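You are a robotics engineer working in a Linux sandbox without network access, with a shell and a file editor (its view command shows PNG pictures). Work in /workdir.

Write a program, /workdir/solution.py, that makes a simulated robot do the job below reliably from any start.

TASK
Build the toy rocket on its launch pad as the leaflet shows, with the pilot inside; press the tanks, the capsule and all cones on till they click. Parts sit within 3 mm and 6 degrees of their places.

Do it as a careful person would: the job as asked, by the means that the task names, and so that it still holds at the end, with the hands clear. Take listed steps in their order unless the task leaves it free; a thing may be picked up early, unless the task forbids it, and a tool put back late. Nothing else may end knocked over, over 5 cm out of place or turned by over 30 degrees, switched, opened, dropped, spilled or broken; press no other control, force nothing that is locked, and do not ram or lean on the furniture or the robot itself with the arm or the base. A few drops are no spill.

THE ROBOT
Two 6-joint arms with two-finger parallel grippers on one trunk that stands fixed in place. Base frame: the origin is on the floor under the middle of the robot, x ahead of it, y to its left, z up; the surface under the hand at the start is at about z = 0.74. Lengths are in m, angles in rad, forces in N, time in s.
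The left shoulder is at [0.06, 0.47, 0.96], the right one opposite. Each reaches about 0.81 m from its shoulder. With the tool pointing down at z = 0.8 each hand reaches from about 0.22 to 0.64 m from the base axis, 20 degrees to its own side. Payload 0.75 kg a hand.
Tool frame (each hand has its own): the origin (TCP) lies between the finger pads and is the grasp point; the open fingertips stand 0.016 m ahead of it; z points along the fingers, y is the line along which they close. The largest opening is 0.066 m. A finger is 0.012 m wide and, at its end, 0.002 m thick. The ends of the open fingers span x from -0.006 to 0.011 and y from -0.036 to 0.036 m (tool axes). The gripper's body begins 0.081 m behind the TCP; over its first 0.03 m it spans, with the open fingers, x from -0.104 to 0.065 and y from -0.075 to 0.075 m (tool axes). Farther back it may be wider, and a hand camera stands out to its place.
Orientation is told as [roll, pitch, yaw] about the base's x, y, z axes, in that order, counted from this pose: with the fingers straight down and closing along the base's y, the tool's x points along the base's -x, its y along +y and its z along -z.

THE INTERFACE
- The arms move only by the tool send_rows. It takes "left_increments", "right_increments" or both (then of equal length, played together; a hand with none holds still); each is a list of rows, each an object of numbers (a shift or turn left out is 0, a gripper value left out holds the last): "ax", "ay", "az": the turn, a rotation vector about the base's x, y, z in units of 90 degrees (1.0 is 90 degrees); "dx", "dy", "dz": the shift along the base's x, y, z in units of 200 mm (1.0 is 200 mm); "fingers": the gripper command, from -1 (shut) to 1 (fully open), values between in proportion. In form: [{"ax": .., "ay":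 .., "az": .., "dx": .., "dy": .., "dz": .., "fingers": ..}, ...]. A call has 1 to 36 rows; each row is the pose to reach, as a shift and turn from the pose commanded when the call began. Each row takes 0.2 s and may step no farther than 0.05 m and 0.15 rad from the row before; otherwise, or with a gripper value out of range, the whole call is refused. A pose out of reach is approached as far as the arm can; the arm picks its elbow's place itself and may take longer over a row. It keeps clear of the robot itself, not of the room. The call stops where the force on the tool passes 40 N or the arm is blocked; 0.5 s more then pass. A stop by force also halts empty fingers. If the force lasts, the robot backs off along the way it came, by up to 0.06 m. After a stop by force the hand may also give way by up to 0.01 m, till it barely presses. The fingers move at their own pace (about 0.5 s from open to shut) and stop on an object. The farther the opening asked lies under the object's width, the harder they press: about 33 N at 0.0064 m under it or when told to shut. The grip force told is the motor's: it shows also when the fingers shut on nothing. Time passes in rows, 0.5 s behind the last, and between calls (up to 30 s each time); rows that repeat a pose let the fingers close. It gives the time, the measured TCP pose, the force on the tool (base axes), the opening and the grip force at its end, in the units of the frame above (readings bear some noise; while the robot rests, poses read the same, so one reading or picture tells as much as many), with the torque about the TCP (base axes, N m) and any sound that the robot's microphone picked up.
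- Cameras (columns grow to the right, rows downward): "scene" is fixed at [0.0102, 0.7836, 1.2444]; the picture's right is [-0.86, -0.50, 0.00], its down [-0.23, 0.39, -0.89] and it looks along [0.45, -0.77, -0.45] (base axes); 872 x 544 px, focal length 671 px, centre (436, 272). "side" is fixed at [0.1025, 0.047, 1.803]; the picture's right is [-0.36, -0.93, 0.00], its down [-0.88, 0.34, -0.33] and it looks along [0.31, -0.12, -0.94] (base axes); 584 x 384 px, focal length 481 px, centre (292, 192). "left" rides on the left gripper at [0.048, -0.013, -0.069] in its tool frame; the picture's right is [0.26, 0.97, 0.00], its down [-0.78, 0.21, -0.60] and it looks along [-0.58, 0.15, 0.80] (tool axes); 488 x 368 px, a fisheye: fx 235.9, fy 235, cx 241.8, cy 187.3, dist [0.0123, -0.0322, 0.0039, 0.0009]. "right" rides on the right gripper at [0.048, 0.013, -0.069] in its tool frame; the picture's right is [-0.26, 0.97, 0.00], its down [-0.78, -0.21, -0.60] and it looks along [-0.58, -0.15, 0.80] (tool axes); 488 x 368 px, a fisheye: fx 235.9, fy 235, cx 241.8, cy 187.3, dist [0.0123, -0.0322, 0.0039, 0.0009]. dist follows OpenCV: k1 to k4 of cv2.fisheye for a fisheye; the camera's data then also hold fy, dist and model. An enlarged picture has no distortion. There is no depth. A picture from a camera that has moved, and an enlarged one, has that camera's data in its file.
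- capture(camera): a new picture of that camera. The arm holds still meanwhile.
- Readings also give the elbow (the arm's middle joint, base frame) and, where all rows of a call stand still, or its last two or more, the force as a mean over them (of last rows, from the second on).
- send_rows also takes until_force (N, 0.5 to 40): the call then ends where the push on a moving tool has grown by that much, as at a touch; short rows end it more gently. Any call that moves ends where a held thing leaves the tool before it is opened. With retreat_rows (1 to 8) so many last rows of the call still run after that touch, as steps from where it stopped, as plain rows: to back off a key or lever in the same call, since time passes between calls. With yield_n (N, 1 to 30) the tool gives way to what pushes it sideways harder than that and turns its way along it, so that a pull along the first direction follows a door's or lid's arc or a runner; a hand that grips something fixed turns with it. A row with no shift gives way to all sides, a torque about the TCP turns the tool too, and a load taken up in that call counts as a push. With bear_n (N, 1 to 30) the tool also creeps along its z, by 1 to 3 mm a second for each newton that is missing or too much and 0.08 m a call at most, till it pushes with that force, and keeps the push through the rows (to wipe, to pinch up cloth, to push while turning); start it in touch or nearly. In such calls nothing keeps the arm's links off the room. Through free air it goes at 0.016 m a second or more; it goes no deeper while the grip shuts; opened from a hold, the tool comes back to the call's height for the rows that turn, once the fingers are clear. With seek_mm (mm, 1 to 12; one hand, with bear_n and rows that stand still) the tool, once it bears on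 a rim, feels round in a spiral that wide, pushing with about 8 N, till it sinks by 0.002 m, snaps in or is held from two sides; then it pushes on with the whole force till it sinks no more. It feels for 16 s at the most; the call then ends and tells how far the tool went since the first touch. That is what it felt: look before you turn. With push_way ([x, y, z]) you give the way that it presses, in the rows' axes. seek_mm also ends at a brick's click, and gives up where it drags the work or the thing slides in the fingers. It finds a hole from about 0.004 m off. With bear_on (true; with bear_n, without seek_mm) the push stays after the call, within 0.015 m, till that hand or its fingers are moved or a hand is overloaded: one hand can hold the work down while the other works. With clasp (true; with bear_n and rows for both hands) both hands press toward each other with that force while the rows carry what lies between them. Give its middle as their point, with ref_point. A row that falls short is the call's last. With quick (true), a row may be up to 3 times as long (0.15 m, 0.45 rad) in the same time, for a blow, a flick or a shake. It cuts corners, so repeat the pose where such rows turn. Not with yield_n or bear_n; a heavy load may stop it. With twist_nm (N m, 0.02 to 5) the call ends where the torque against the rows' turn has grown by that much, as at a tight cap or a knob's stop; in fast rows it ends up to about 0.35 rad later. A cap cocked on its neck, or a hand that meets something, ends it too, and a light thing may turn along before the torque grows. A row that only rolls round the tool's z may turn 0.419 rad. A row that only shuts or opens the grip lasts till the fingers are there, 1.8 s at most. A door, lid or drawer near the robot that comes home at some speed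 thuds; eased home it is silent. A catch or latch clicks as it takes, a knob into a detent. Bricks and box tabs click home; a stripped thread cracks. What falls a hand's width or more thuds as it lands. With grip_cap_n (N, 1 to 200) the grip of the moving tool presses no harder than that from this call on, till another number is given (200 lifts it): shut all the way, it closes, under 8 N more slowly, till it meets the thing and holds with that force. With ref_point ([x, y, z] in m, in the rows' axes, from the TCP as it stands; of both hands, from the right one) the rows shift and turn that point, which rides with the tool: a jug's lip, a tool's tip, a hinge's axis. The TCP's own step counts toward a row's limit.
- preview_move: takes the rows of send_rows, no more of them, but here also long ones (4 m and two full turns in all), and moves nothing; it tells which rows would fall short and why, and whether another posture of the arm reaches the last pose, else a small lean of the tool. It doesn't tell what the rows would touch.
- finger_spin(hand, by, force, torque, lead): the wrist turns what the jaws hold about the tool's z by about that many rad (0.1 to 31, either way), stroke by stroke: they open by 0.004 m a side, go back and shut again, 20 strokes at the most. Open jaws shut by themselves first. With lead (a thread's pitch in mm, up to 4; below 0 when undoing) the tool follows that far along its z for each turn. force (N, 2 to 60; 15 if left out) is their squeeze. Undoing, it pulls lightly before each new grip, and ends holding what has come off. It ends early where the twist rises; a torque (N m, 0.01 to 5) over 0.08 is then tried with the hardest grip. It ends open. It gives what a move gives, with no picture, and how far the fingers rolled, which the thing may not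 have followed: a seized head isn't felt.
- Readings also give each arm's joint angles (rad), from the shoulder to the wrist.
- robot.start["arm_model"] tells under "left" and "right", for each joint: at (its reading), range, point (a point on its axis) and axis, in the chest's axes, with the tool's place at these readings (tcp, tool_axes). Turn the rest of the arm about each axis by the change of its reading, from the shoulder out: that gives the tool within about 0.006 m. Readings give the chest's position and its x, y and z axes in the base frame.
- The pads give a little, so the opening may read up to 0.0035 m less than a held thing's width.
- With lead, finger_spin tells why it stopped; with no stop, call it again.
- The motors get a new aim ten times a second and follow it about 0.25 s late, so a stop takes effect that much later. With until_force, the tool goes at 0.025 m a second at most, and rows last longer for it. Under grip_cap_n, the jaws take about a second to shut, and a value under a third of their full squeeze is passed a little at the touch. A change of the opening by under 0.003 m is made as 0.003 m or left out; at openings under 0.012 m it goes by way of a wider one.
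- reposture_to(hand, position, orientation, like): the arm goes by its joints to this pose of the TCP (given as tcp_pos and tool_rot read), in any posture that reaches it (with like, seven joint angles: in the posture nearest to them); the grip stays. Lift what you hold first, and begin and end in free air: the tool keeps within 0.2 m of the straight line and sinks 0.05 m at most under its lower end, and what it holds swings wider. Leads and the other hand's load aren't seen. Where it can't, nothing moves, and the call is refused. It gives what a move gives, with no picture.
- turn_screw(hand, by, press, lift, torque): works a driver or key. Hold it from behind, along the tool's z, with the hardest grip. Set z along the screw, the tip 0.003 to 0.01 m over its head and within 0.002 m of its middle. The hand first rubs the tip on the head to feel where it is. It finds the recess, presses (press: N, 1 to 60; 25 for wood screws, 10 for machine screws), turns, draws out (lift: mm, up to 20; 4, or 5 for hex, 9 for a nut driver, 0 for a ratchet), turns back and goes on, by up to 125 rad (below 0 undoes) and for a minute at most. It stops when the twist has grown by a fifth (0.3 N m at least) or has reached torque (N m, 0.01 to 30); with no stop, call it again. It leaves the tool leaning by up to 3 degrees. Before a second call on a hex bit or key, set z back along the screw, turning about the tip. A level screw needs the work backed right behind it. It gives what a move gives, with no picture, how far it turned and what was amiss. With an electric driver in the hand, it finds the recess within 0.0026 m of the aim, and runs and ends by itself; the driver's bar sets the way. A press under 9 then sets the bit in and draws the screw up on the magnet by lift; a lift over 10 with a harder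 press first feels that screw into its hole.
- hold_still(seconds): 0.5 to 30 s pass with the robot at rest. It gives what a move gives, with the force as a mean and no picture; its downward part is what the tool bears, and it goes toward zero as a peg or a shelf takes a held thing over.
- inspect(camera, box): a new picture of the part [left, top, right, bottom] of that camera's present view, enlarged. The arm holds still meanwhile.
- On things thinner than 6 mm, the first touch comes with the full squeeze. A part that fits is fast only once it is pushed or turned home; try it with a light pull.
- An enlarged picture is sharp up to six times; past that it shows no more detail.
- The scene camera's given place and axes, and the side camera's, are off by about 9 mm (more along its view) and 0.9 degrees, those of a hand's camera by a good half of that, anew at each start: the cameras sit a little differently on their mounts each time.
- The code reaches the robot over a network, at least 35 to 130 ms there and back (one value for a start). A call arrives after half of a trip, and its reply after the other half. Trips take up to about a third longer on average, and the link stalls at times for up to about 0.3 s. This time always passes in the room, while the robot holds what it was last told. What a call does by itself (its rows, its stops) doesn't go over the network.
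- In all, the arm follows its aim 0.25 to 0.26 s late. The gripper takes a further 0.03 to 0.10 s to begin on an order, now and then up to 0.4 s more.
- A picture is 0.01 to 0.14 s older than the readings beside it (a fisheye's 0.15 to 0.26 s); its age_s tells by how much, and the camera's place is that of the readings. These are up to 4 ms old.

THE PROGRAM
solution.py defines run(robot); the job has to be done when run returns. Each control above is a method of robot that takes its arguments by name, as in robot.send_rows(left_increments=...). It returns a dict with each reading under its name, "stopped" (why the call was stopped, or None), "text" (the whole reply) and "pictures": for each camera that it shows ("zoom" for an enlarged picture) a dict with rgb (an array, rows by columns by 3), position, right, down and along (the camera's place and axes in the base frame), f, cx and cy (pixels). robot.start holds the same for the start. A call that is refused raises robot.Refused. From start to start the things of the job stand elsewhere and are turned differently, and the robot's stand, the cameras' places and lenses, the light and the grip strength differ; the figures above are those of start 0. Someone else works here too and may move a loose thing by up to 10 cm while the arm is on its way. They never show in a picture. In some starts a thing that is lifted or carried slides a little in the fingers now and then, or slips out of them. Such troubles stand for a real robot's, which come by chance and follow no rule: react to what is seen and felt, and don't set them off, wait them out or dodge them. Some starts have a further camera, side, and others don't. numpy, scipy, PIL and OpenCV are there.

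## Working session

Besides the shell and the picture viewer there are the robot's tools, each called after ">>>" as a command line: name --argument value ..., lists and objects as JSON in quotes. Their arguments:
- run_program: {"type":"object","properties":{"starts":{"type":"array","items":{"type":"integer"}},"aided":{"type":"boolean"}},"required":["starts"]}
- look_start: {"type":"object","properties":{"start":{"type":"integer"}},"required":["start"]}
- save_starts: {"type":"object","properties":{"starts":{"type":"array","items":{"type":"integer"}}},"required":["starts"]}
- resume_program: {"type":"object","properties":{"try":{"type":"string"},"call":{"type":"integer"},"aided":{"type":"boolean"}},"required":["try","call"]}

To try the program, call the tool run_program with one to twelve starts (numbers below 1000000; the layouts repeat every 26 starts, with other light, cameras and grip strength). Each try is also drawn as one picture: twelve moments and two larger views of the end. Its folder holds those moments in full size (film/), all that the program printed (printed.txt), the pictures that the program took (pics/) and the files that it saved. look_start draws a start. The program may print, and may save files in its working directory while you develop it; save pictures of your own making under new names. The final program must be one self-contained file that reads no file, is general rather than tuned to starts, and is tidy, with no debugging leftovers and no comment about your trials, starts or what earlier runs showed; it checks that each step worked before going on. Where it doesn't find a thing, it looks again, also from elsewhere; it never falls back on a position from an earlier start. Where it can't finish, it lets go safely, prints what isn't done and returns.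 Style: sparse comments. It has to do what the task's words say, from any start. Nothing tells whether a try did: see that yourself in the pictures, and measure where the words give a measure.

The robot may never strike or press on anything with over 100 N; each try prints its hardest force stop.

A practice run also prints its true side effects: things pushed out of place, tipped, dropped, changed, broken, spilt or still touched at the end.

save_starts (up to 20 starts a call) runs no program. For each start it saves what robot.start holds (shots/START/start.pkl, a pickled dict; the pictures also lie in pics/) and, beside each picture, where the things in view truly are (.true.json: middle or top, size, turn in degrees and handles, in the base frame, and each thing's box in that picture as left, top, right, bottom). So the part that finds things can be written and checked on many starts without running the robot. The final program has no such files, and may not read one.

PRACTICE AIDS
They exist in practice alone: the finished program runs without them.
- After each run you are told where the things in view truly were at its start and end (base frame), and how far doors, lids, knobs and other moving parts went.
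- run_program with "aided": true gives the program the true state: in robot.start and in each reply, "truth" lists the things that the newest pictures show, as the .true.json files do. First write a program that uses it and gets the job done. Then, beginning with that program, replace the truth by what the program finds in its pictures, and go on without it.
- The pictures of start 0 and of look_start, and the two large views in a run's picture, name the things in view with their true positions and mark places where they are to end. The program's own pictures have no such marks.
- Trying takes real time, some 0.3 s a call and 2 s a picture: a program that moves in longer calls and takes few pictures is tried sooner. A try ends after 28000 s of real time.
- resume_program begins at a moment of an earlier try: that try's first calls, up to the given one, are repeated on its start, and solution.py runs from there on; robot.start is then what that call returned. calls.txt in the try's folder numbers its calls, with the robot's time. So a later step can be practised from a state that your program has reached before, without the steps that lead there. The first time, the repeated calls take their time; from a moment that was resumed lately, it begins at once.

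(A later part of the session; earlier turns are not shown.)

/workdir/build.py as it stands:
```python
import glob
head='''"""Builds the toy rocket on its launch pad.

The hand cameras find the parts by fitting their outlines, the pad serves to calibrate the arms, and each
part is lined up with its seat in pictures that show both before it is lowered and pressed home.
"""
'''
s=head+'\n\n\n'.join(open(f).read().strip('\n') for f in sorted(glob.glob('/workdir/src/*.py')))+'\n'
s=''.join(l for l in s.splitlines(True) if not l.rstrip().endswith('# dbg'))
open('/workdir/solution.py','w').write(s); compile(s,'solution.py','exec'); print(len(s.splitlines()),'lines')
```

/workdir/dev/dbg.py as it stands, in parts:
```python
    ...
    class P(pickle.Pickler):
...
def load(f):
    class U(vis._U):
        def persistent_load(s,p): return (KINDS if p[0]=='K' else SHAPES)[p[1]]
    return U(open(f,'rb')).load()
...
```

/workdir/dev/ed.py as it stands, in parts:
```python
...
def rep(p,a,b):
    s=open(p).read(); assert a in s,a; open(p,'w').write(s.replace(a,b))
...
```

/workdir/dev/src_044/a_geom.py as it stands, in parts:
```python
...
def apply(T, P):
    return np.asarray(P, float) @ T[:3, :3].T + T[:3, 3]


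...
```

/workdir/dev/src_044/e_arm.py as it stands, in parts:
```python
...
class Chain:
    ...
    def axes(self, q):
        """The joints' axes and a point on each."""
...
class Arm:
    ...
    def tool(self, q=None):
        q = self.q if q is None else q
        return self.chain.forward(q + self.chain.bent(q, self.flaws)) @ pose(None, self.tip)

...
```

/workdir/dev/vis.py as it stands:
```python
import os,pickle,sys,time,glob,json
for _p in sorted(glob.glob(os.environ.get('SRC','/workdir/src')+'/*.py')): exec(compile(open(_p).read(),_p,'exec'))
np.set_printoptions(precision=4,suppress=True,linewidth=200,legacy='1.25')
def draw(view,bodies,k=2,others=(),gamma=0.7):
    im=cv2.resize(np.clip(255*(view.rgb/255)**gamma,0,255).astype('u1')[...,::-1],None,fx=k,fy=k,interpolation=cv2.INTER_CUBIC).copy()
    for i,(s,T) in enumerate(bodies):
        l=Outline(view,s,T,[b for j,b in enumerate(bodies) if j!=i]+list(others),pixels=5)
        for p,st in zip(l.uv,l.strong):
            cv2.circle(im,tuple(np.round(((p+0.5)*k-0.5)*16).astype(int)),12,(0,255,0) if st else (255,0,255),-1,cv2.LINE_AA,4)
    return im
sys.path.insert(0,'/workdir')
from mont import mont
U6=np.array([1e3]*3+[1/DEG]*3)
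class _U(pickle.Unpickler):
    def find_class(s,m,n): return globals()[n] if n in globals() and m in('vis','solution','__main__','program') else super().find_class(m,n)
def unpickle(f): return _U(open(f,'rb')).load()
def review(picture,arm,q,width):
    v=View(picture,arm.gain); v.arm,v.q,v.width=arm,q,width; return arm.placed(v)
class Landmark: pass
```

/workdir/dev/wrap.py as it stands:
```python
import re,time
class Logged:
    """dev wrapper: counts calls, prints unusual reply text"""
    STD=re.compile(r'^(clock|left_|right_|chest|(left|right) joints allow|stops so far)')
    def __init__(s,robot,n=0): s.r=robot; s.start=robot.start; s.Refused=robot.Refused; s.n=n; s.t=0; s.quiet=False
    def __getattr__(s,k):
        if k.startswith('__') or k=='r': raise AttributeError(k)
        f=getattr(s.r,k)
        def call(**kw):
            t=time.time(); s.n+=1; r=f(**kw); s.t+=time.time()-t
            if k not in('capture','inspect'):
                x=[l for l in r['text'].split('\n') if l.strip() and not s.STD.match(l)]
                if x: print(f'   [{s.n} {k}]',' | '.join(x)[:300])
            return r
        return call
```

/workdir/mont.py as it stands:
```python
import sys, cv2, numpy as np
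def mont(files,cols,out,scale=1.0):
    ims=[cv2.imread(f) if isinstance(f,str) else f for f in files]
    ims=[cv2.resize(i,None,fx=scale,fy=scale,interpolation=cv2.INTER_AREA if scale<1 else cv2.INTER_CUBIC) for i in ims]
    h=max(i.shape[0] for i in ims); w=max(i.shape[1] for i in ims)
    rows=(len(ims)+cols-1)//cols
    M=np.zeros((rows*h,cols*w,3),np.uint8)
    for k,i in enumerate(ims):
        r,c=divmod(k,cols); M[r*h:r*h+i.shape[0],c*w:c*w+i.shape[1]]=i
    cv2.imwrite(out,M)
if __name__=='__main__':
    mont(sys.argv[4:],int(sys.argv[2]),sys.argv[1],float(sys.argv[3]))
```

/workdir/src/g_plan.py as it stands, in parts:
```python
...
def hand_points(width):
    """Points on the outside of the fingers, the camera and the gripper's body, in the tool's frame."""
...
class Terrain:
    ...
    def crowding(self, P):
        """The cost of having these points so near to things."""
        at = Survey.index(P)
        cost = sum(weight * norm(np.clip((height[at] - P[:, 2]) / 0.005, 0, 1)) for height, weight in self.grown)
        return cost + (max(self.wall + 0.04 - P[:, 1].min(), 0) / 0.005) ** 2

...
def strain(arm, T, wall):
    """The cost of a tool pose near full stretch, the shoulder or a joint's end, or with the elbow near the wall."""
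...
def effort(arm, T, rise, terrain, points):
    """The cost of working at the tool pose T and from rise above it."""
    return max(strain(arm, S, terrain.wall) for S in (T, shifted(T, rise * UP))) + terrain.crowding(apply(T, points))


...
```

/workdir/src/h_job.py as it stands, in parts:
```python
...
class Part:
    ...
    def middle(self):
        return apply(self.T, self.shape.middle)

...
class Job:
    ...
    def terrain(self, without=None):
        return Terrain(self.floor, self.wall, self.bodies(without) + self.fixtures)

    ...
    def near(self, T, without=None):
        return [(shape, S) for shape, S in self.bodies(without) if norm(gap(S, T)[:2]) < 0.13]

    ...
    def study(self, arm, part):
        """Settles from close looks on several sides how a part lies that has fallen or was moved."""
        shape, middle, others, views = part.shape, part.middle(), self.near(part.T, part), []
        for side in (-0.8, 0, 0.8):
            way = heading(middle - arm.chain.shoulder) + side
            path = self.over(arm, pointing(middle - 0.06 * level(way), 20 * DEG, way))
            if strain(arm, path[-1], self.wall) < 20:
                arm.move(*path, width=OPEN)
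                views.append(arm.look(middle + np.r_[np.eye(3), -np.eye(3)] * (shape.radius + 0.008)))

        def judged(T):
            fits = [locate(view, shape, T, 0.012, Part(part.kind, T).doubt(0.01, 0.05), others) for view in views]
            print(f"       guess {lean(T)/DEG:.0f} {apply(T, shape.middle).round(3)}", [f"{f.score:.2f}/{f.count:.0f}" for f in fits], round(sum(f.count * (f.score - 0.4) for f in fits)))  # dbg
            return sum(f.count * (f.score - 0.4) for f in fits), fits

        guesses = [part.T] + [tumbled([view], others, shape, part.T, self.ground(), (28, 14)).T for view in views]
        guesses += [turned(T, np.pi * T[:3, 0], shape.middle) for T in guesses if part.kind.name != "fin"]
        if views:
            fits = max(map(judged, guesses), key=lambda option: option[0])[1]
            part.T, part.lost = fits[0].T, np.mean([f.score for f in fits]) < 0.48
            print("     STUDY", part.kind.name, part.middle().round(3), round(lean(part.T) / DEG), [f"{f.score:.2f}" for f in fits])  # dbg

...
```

```bash
cd /workdir; sed -n 1,60p runs/045_start27/log.txt | cut -c1-220; awk '$1>=35 && $1<=50' runs/045_start27/lag.txt | awk '{print $1,$2,"aim",$15,$16,$17,$18,$19,$20,"q",$21,$22,$23,$24,$25,$26,"F",$27,$28,$29,$30}'; ls runs/045_start27/ov | head -20; cat ov.py
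```

```text
drops [['fin', 0.26594670467085235, 2], ['tail', 0.9322670313236552, 0]]
     misses [0.1 0.1 0.  0.1 0.2 2.9 0.2]
[0.6014 0.0312 0.7397] 97.08599545433722
[('bell', [656, 418]), ('tail', [459, 291]), ('fuel', [469, 203]), ('oxygen', [537, 428]), ('adapter', [542, 301]), ('capsule', [553, 214]), ('pilot', [558, 364]), ('nose', [629, 268]), ('fin', [461, -160]), ('fin', [452
== explored call 34 cpu 28 wall 151 mem 251
     move 30.1 [-0.172 -0.049  0.   ] 44 0.022
     sight pad 0.07 [-0.  16.2  1.4 -0.1  0.1  4.3]
Trouble: the pad is not where it was.
     pad found 0.69 [56. 42.  0.  0.  0. -1.]
     move 42.7 [-0.229 -0.092  0.   ] 44 0.022
     sight pad 0.69 [ 0.8 -1.4 -2.6  0.1  0.2  0. ]
     sight pad 0.63 [ 0.4 -0.6 -0.2  0.   0.  -0.2]
     miss [ 1.3 -0.3  0.3] False
     width 23.2 of 22
   [46 send_rows] stopped in row 8 (left hand): the force on the tool passed its limit at 40 N (the readings are from after the stop); the commanded pose is now the measured one
Trouble: the left arm stopped in row 8 (left hand): the force on the tool passed its limit at 40 N (the readings are from after the stop); the commanded pose is now the measured one.
     pad found 0.70 [ 2. -0.  3. -3. -5.  0.]
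     move 33.9 [-0.217 -0.098 -0.   ] 45 0.022
     sight pad 0.70 [ 0.3 -0.5 -3.3  0.2  0.6 -0.1]
     sight pad 0.63 [ 0.  -0.7  0.4 -0.  -0.1 -0.1]
     miss [1.8 1.1 0.3] False
     sight pad 0.62 [-0.3  0.2 -0.8  0.   0.  -0. ]
     miss [ 1.2 -0.1  0.5] False
     width 23.2 of 22
     sight pad 0.70 [ 0.2  0.1  0.8  0.   0.  -1.3]
[ 0.426  -0.0122  0.7412] 139.95373354565575
== pad call 65 cpu 34 wall 234 mem 257
     sight bell 0.73 [-0.7  1.   0.   0.2 -0.4 -0. ]
     sight bell 0.72 [-0.1 -0.1  0.3 -0.1  0.6  0. ]
     miss [-0.1 -0.1  0.2] False
     width 32.9 of 34
       0.65 0.62 [-0.8  2.5 57.   0.4  1.1  0.2] [ 0.5 -0.7  3.2]
       0.63 0.62 [-0.3  0.4 46.6  0.3  0.1 -0.1] [-0.2  0.5  2.6]
     enter
       0.63 0.57 [ 0.4  0.3 34.5  0.3  0.6 -0.1] [ 0.4 -0.1  3.2]
     down
       0.62 0.64 [ 1.  -0.2 17.6  0.2  0.8 -0.2] [-0.7  2.7 10.3]
     wiggle
       0.55 0.63 [ 0.2 -0.3  5.8 -0.4  2.1 -0.6] [-0.9  1.4  2.1]
     wiggle
       0.61 0.59 [ 0.8 -0.3 -0.4 -0.5 -0.1 -0.7] [-0.3 -0.1  5. ]
     check [ 0.5 -0.  -0.4 -0.1  0.5 -0. ] 0.67 0.61
== bell call 92 cpu 38 wall 314 mem 257
     sight tail 0.71 [ 0.  -0.9  1.  -0.6 -0.3 -0. ]
     sight tail 0.68 [ 0.1 -0.1  0.   0.  -0.   0.1]
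     miss [-1.5 -0.  -0.1] True
     sight tail 0.64 [-0.2 -0.1  0.1 -0.1 -0.1  0. ]
     sunk [-0.8 -1.3  0.5]
     width 49.9 of 52
DROPPED ['tail', 0.9322670313236552, 0] 25 [0.425, -0.0031, 0.8472]
Trouble: the left arm let go for practice.
       0.30 0.66 [-0.3 -1.2 31.2  6.  -1.  -0. ] [-0.6  3.5 13.8]
Trouble: the tail and the rocket do not show as they should.
       0.69 0.81 [ 0.4  0.6  4.9  3.6 -1.4 -0.2] [-4.4  5.7 14.1]
       0.67 0.68 [ 1.8 -4.5 25.8 -4.7  0.6 -0.6] [0.5 0.3 3.1]
       0.68 0.76 [-0.5 -0.5 23.4  0.2 -0.5  0.7] [0.4 1.  1.5]
     enter
       0.68 0.79 [-0.3 -0.  14.8  1.1 -0.7  0.5] [ 0.8 -0.2  2.8]
     down
       0.66 0.74 [-0.1  0.1  0.3  0.9 -0.7  0.4] [0.8 1.  6.7]
35 1 aim -0.68373 0.93705 0.98422 0.0327 0.47059 -0.08394 q -0.67772 0.94765 0.98731 0.02659 0.47618 -0.07631 F 1.6 -0.2 2.1 0.044
37 1 aim -0.67772 0.90645 0.97415 0.02341 0.53045 -0.07268 q -0.67762 0.94817 0.9851 0.02077 0.53785 -0.07161 F 0.5 -0.7 -4.7 0.044
38 1 aim -0.73656 0.59494 0.92 0.02802 1.3683 -0.16327 q -0.73056 0.62789 0.94456 0.02558 1.36158 -0.15653 F 4.8 -3.2 -2.1 0.044
41 1 aim -0.55845 0.97222 0.98434 -0.29127 0.31046 0.32219 q -0.55248 0.9861 0.9812 -0.28924 0.32052 0.31771 F 0.9 0.2 2.7 0.044
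43 1 aim -0.55968 1.08778 0.94415 -0.3658 0.24151 0.39794 q -0.55371 1.10062 0.94281 -0.37246 0.24821 0.40239 F 2.4 -0.9 2.3 0.044
45 1 aim -0.55968 1.08778 0.94415 -0.3658 0.24151 0.39794 q -0.55506 1.1008 0.94268 -0.34678 0.24769 0.37655 F 0.2 1.8 4.5 0.0232
46 1 aim -0.55509 1.06564 0.9673 -0.26118 0.34024 0.29162 q -0.55509 1.06564 0.9673 -0.26118 0.34024 0.29162 F -4.3 1.0 1.2 0.0232
47 1 aim -0.55509 1.06564 0.9673 -0.26118 0.34024 0.29162 q -0.55506 1.06724 0.96481 -0.27408 0.33195 0.30276 F 2.5 -1.1 0.4 0.0363
48 1 aim -0.55506 0.90088 0.95613 -0.18698 0.50249 0.20777 q -0.55538 0.93552 0.94052 -0.18811 0.50826 0.21073 F 2.5 -1.6 -4.5 0.0363
50 1 aim -0.60998 0.60671 0.89962 -0.00528 1.37449 -0.03419 q -0.60299 0.6422 0.91644 -0.00417 1.37171 -0.03143 F 1.1 0.9 -4.0 0.0363
0033.jpg
0033.pkl
0036.jpg
0036.pkl
0040.jpg
0040.pkl
0042.jpg
0042.pkl
0044.jpg
0044.pkl
0052.jpg
0052.pkl
0054.jpg
0054.pkl
0056.jpg
0056.pkl
0058.jpg
0058.pkl
0065.jpg
0065.pkl
import sys,glob,os
from mont import mont
run,a,b=sys.argv[1],int(sys.argv[2]),int(sys.argv[3]); cols=int(sys.argv[4]) if len(sys.argv)>4 else 4
fs=[f for f in sorted(glob.glob(f'/workdir/runs/{run}/ov/*.jpg')) if a<=int(os.path.basename(f)[:4])<=b]
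print(len(fs)); mont(fs,cols,'/workdir/v/'+(sys.argv[5] if len(sys.argv)>5 else 'a')+'.png',min(1,1500/cols/732))
```

View /workdir/runs/045_start24/film.png

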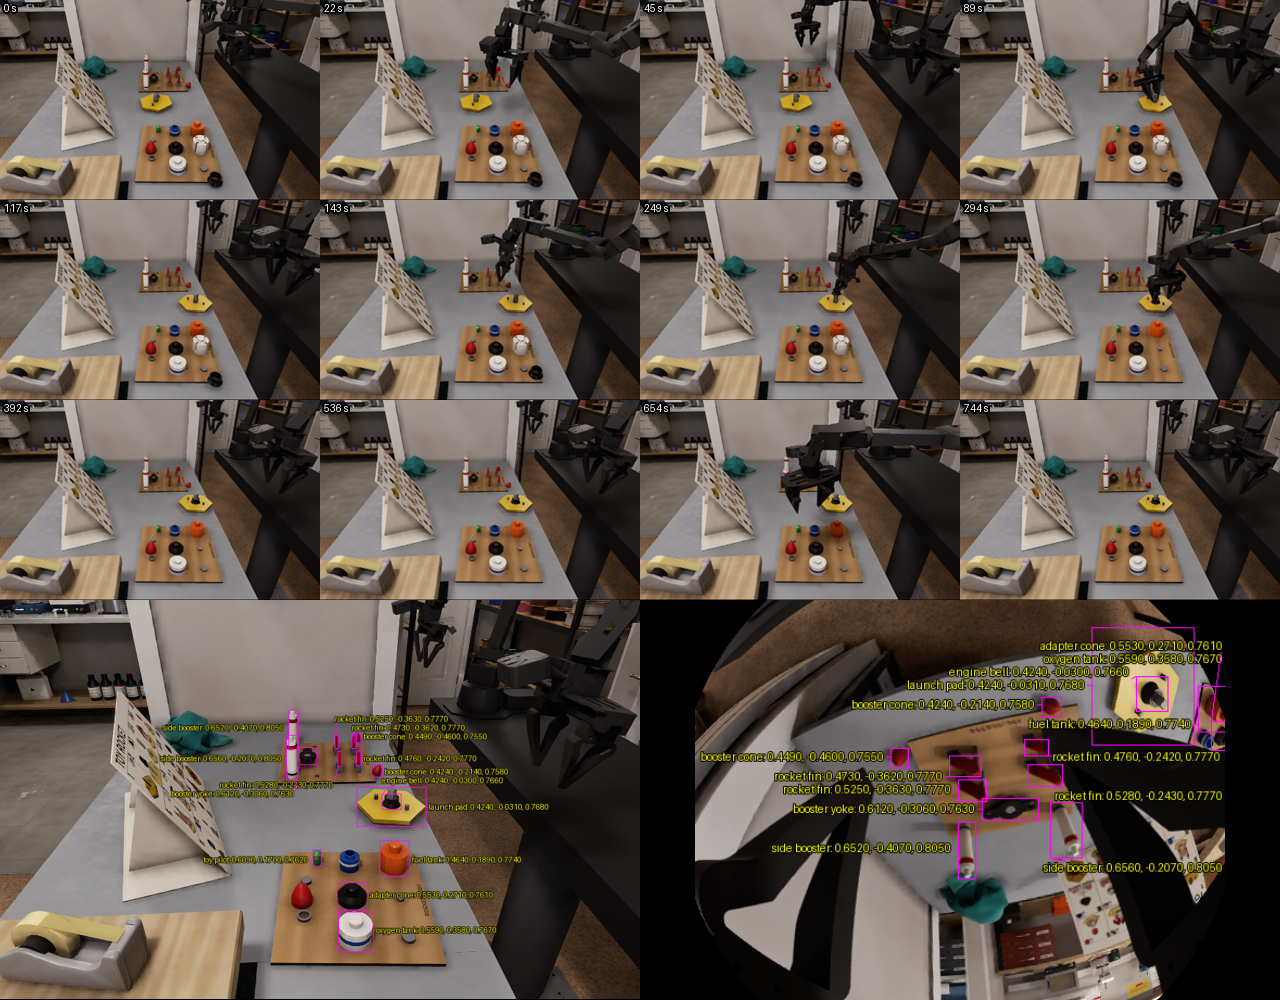

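```bash
cd /workdir; python - <<'E'
import sys; sys.path.insert(0,'/workdir/dev')
from dbg import *
job=load('/workdir/runs/045_start24/ck_116.pkl')
L=np.loadtxt('/workdir/runs/045_start24/lag.txt')
print('wall',job.wall,job.origin)
ter=job.terrain()
for r in L[(L[:,0]>=180)&(L[:,0]<=197)]:
    arm=job.arms['left' if r[1]>0 else 'right']
    for nm,q in (('q',r[20:26]),('goal',r[8:14])):
        T=arm.tool(q); ax,pv=arm.chain.axes(q); P=apply(T,hand_points(OPEN))
        print(int(r[0]),arm.side,nm,q.round(2),'tcp',T[:3,3].round(3),'z',T[:3,2].round(2),'elbow',pv[2].round(3),'wrist',pv[3].round(3),'ymin',P[:,1].min().round(3),'strain',round(strain(arm,T,job.wall),1),'crowd',round(ter.crowding(P),1),r[26:29])
E
grep -n "^   \[\|STUDY\|guess\|fallen" runs/045_start24/log.txt | sed -n 1,200p | tail -30 | cut -c1-250
```

```text
wall -0.6255 [ 0.6119 -0.0441  0.7391]
180 right q [ 0.46  0.6   1.02 -0.21  1.48  0.85] tcp [ 0.551 -0.266  0.961] z [ 0.12 -0.09 -0.99] elbow [ 0.257 -0.373  1.173] wrist [ 0.525 -0.24   1.157] ymin -0.372 strain 1.2 crowd 0.0 [ 3.8  1.4 -1.5]
180 right goal [ 0.44  0.57  1.02 -0.19  1.48  0.76] tcp [ 0.554 -0.271  0.98 ] z [ 0.14 -0.07 -0.99] elbow [ 0.252 -0.379  1.18 ] wrist [ 0.522 -0.25   1.176] ymin -0.375 strain 1.3 crowd 0.0 [ 3.8  1.4 -1.5]
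182 right q [ 0.16 -0.14  2.48 -0.55  0.77  1.48] tcp [ 0.318 -0.496  0.868] z [ 0.15 -0.3  -0.94] elbow [ 0.078 -0.467  1.265] wrist [ 0.289 -0.433  1.055] ymin -0.594 strain 0.6 crowd 2.8 [ 5.1  1.4 -0.9]
182 right goal [ 0.21 -0.11  2.41 -0.54  0.81  1.48] tcp [ 0.337 -0.482  0.879] z [ 0.16 -0.3  -0.94] elbow [ 0.085 -0.465  1.265] wrist [ 0.304 -0.418  1.065] ymin -0.579 strain 0.6 crowd 0.0 [ 5.1  1.4 -0.9]
184 right q [-0.25 -0.34  2.67 -0.08  0.51 -0.06] tcp [ 0.29  -0.533  0.87 ] z [ 0.31 -0.09 -0.94] elbow [ 0.017 -0.459  1.263] wrist [ 0.229 -0.512  1.057] ymin -0.624 strain 13.7 crowd 60.6 [ 5.5  0.8 -0.6]
184 right goal [-0.23 -0.34  2.65 -0.1   0.52  0.02] tcp [ 0.293 -0.532  0.872] z [ 0.31 -0.09 -0.95] elbow [ 0.017 -0.46   1.263] wrist [ 0.232 -0.511  1.06 ] ymin -0.627 strain 10.5 crowd 69.5 [ 5.5  0.8 -0.6]
186 right q [-0.68 -0.16  2.53  0.39  0.78 -1.55] tcp [ 0.277 -0.573  0.862] z [ 0.25  0.19 -0.95] elbow [ 0.068 -0.476  1.266] wrist [ 0.231 -0.608  1.051] ymin -0.694 strain 0.6 crowd 473.8 [-0.7 -2.2 -0.5]
186 right goal [-0.64 -0.16  2.49  0.38  0.76 -1.53] tcp [ 0.297 -0.578  0.872] z [ 0.28  0.15 -0.95] elbow [ 0.068 -0.476  1.266] wrist [ 0.243 -0.606  1.06 ] ymin -0.696 strain 0.6 crowd 485.0 [-0.7 -2.2 -0.5]
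187 right q [-0.68 -0.35  2.4   0.28  1.09 -1.39] tcp [ 0.276 -0.571  0.936] z [ 0.24  0.2  -0.95] elbow [ 0.023 -0.44   1.262] wrist [ 0.231 -0.608  1.125] ymin -0.694 strain 0.5 crowd 469.6 [ 0.1 -0.4 -4.5]
187 right goal [-0.69 -0.31  2.45  0.32  0.99 -1.44] tcp [ 0.277 -0.573  0.914] z [ 0.25  0.19 -0.95] elbow [ 0.034 -0.449  1.264] wrist [ 0.229 -0.609  1.102] ymin -0.695 strain 0.5 crowd 480.8 [ 0.1 -0.4 -4.5]
189 right q [-0.65 -0.34  2.38  0.12  1.14 -1.41] tcp [ 0.255 -0.582  0.933] z [ 0.1   0.13 -0.99] elbow [ 0.024 -0.443  1.263] wrist [ 0.238 -0.605  1.129] ymin -0.699 strain 0.5 crowd 515.7 [-4.2  2.6  3.2]
189 right goal [ 0.25  0.1   2.59 -1.51  0.81 -2.35] tcp [ 0.348 -0.545  0.848] z [ 0.38 -0.63 -0.68] elbow [ 0.147 -0.448  1.252] wrist [ 0.272 -0.415  0.981] ymin -0.592 strain 4.4 crowd 2.0 [-4.2  2.6  3.2]
190 right q [-0.65 -0.35  2.37  0.12  1.16 -1.41] tcp [ 0.254 -0.58   0.935] z [ 0.1   0.14 -0.99] elbow [ 0.023 -0.442  1.262] wrist [ 0.238 -0.605  1.131] ymin -0.698 strain 0.5 crowd 509.2 [ 0.   0.7 -4.5]
190 right goal [-0.65 -0.34  2.38  0.12  1.14 -1.41] tcp [ 0.255 -0.582  0.933] z [ 0.1   0.13 -0.99] elbow [ 0.024 -0.443  1.263] wrist [ 0.238 -0.605  1.129] ymin -0.699 strain 0.5 crowd 515.7 [ 0.   0.7 -4.5]
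192 right q [-0.61 -0.34  2.35 -0.06  1.22 -1.47] tcp [ 0.233 -0.593  0.936] z [-0.05  0.05 -1.  ] elbow [ 0.025 -0.445  1.263] wrist [ 0.247 -0.601  1.134] ymin -0.7 strain 0.5 crowd 525.3 [-4.3  2.   3.8]
192 right goal [ 0.25  0.1   2.59 -1.51  0.81 -2.35] tcp [ 0.348 -0.545  0.848] z [ 0.38 -0.63 -0.68] elbow [ 0.147 -0.448  1.252] wrist [ 0.272 -0.415  0.981] ymin -0.592 strain 4.4 crowd 2.0 [-4.3  2.   3.8]
193 right q [-0.61 -0.34  2.35 -0.06  1.23 -1.46] tcp [ 0.232 -0.592  0.937] z [-0.05  0.05 -1.  ] elbow [ 0.023 -0.444  1.263] wrist [ 0.246 -0.6    1.135] ymin -0.699 strain 0.5 crowd 515.4 [ 1.4 -1.  -2.8]
193 right goal [-0.61 -0.34  2.35 -0.06  1.22 -1.47] tcp [ 0.233 -0.593  0.936] z [-0.05  0.05 -1.  ] elbow [ 0.025 -0.445  1.263] wrist [ 0.247 -0.601  1.134] ymin -0.7 strain 0.5 crowd 525.3 [ 1.4 -1.  -2.8]
195 right q [-0.54 -0.33  2.35 -0.17  1.26 -1.54] tcp [ 0.226 -0.594  0.936] z [-0.15 -0.02 -0.99] elbow [ 0.026 -0.45   1.263] wrist [ 0.258 -0.588  1.132] ymin -0.69 strain 0.6 crowd 432.9 [-0.8  0.8 -1.5]
195 right goal [ 0.25  0.1   2.59 -1.51  0.81 -2.35] tcp [ 0.348 -0.545  0.848] z [ 0.38 -0.63 -0.68] elbow [ 0.147 -0.448  1.252] wrist [ 0.272 -0.415  0.981] ymin -0.592 strain 4.4 crowd 2.0 [-0.8  0.8 -1.5]
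196 right q [-0.54 -0.33  2.35 -0.17  1.27 -1.54] tcp [ 0.223 -0.595  0.937] z [-0.15 -0.02 -0.99] elbow [ 0.025 -0.449  1.263] wrist [ 0.256 -0.589  1.134] ymin -0.691 strain 0.6 crowd 442.5 [ 0.8 -0.8 -4.3]
196 right goal [-0.54 -0.33  2.35 -0.17  1.26 -1.54] tcp [ 0.226 -0.594  0.936] z [-0.15 -0.02 -0.99] elbow [ 0.026 -0.45   1.263] wrist [ 0.258 -0.588  1.132] ymin -0.69 strain 0.6 crowd 432.9 [ 0.8 -0.8 -4.3]
37:     STUDY bell [0.441 0.389 0.756] 0 ['0.67', '0.68', '0.27']
58:   [129 send_rows] heard: thud
61:     fallen [(0.59, 0.59, [0.421, -0.087, 0.784], 107), (0.42, 0.42, [0.392, 0.163, 0.761], 89), (0.41, 0.41, [0.543, 0.584, 0.769], 169), (0.47, 0.37, [0.391, 0.262, 0.761], 89)]
62:       guess 106 [ 0.421 -0.085  0.785] ['0.14/436', '0.06/581', '0.07/462'] -465
63:       guess 132 [ 0.414 -0.094  0.782] ['0.35/465', '0.30/483', '0.12/422'] -192
64:       guess 138 [ 0.424 -0.069  0.786] ['0.19/409', '0.45/551', '0.05/409'] -203
65:       guess 81 [ 0.431 -0.087  0.771] ['0.10/315', '0.08/354', '0.15/379'] -302
66:       guess 74 [ 0.421 -0.085  0.785] ['0.13/397', '0.05/445', '0.06/418'] -403
67:       guess 48 [ 0.414 -0.094  0.782] ['0.42/520', '0.33/520', '0.08/485'] -179
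68:       guess 42 [ 0.424 -0.069  0.786] ['0.17/405', '0.31/573', '0.05/455'] -302
69:       guess 99 [ 0.431 -0.087  0.771] ['0.05/442', '0.06/411', '0.12/259'] -368
70:     STUDY tail [ 0.405 -0.093  0.796] 48 ['0.42', '0.33', '0.08']
71:     fallen [(0.41, 0.36, [0.412, -0.174, 0.772], 130), (0.37, 0.35, [0.407, -0.395, 0.776], 92), (0.41, 0.33, [0.334, -0.614, 0.769], 90), (0.39, 0.31, [0.409, -0.269, 0.766], 92)]
73:     fallen [(0.51, 0.51, [0.663, 0.431, 0.771], 89), (0.5, 0.5, [0.663, 0.431, 0.772], 89), (0.43, 0.43, [0.333, 0.309, 0.762], 91), (0.42, 0.42, [0.66, 0.429, 0.772], 0)]
74:       guess 89 [0.663 0.431 0.771] ['0.14/517', '0.33/329', '0.22/492'] -243
75:       guess 149 [0.66  0.435 0.766] ['0.18/562', '0.11/254', '0.14/566'] -346
76:       guess 90 [0.652 0.433 0.766] ['0.15/553', '0.35/359', '0.17/441'] -258
77:       guess 90 [0.657 0.435 0.768] ['0.17/518', '0.25/300', '0.23/459'] -241
78:       guess 91 [0.663 0.431 0.771] ['0.22/468', '0.23/270', '0.20/513'] -236
79:       guess 31 [0.66  0.435 0.766] ['0.16/635', '0.09/278', '0.13/635'] -410
80:       guess 90 [0.652 0.433 0.766] ['0.22/478', '0.29/334', '0.20/519'] -228
81:       guess 90 [0.657 0.435 0.768] ['0.23/478', '0.20/298', '0.20/511'] -243
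82:     STUDY tail [0.658 0.445 0.77 ] 86 ['0.22', '0.29', '0.20']
83:     fallen [(0.55, 0.55, [0.349, -0.55, 0.782], 60), (0.47, 0.41, [0.603, -0.468, 0.764], 98), (0.41, 0.41, [0.343, -0.583, 0.77], 145), (0.46, 0.4, [0.601, -0.468, 0.765], 98)]
84:   [186 send_rows] stopped in row 18 (right hand): the force on the tool passed its limit at 43 N (the readings are from after the stop); the commanded pose is now the measured one
88:   [189 send_rows] stopped in row 7 (right hand): the force on the tool passed its limit at 47 N (the readings are from after the stop); the commanded pose is now the measured one
92:   [192 send_rows] stopped in row 7 (right hand): the force on the tool passed its limit at 49 N (the readings are from after the stop); the commanded pose is now the measured one
96:   [195 send_rows] stopped in row 7 (right hand): the force on the tool passed its limit at 40 N (the readings are from after the stop); the commanded pose is now the measured one
102:     fallen [(0.42, 0.37, [0.394, 0.332, 0.768], 91), (0.4, 0.35, [0.394, 0.331, 0.769], 91), (0.39, 0.33, [0.391, 0.279, 0.764], 90), (0.39, 0.32, [0.394, 0.355, 0.769], 95)]
103:     fallen [(0.44, 0.41, [0.408, -0.332, 0.775], 90), (0.41, 0.4, [0.405, -0.248, 0.772], 86), (0.41, 0.31, [0.41, -0.279, 0.773], 89), (0.36, 0.31, [0.407, -0.349, 0.775], 90)]
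```

```bash
cd /workdir; cat > /tmp/x.py <<'E'
from ed import *
rep(J,'''        shape, middle, others, views = part.shape, part.middle(), self.near(part.T, part), []
''','''        shape, middle, others, views = part.shape, part.middle(), self.near(part.T, part), []
        part.lost = True
''')
rep(J,'''            if strain(arm, path[-1], self.wall) < 20:''','''            if effort(arm, path[-1], 0, self.terrain(), hand_points(OPEN)) < 30:''')
E
cd dev; PYTHONPATH=. python /tmp/x.py; cd ..; sed -n '/def study/,/def sight(/p' src/h_job.py; python build.py; python dev/unused.py; awk 'length>120{print FILENAME": "FNR": "length}' solution.py; grep -n "dbg\|open(\|pickle\|truth" solution.py; python -m pyflakes solution.py 2>&1 | head
```

```text
    def study(self, arm, part):
        """Settles from close looks on several sides how a part lies that has fallen or was moved."""
        shape, middle, others, views = part.shape, part.middle(), self.near(part.T, part), []
        part.lost = True
        for side in (-0.8, 0, 0.8):
            way = heading(middle - arm.chain.shoulder) + side
            path = self.over(arm, pointing(middle - 0.06 * level(way), 20 * DEG, way))
            if effort(arm, path[-1], 0, self.terrain(), hand_points(OPEN)) < 30:
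                arm.move(*path, width=OPEN)
                views.append(arm.look(middle + np.r_[np.eye(3), -np.eye(3)] * (shape.radius + 0.008)))

        def judged(T):
            fits = [locate(view, shape, T, 0.012, Part(part.kind, T).doubt(0.01, 0.05), others) for view in views]
            print(f"       guess {lean(T)/DEG:.0f} {apply(T, shape.middle).round(3)}", [f"{f.score:.2f}/{f.count:.0f}" for f in fits], round(sum(f.count * (f.score - 0.4) for f in fits)))  # dbg
            return sum(f.count * (f.score - 0.4) for f in fits), fits

        guesses = [part.T] + [tumbled([view], others, shape, part.T, self.ground(), (28, 14)).T for view in views]
        guesses += [turned(T, np.pi * T[:3, 0], shape.middle) for T in guesses if part.kind.name != "fin"]
        if views:
            fits = max(map(judged, guesses), key=lambda option: option[0])[1]
            part.T, part.lost = fits[0].T, np.mean([f.score for f in fits]) < 0.48
            print("     STUDY", part.kind.name, part.middle().round(3), round(lean(part.T) / DEG), [f"{f.score:.2f}" for f in fits])  # dbg

    def known(self, kind):
        """The parts of this kind, after another look over the table if one has got lost or none is known."""
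        first = self.arms[kind.side]
        for arm in (first, self.other(first), None):
            parts = [p for p in self.loose if p.kind is kind]
            if parts and not any(p.lost for p in parts):
                return parts
            if arm is not None:
                kinds = [k for k in KINDS.values() if k is kind or k.side == arm.side]
                views = self.tour(self.use(arm), self.origin, next(self.veers[arm]))[0]
                for part in self.search(arm, views, kinds, True):
                    self.study(arm, part)
        raise Trouble(f"no {kind.name} is in sight")

    def sight(self, arm, part, reach):
2082 lines
python3.13: No module named pyflakes
```

```bash
cd /workdir; cp solution.py dev/solution_046.py; cp -r src dev/src_046; head -30 solution.py
```

```text
"""Builds the toy rocket on its launch pad.

The hand cameras find the parts by fitting their outlines, the pad serves to calibrate the arms, and each
part is lined up with its seat in pictures that show both before it is lowered and pressed home.
"""
import functools
import itertools

import cv2
import numpy as np
from scipy.optimize import least_squares, linear_sum_assignment
from scipy.spatial import ConvexHull, cKDTree
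from scipy.spatial.transform import Rotation

MM = 0.001
UP = np.array([0.0, 0.0, 1.0])
DEG = np.pi / 180


def rot(v):
    return cv2.Rodrigues(np.asarray(v, float).reshape(3, 1))[0]


def rvec(R):
    return Rotation.from_matrix(R).as_rotvec()


def pose(R=None, p=(0, 0, 0)):
    T = np.eye(4)
    if R is not None:
```

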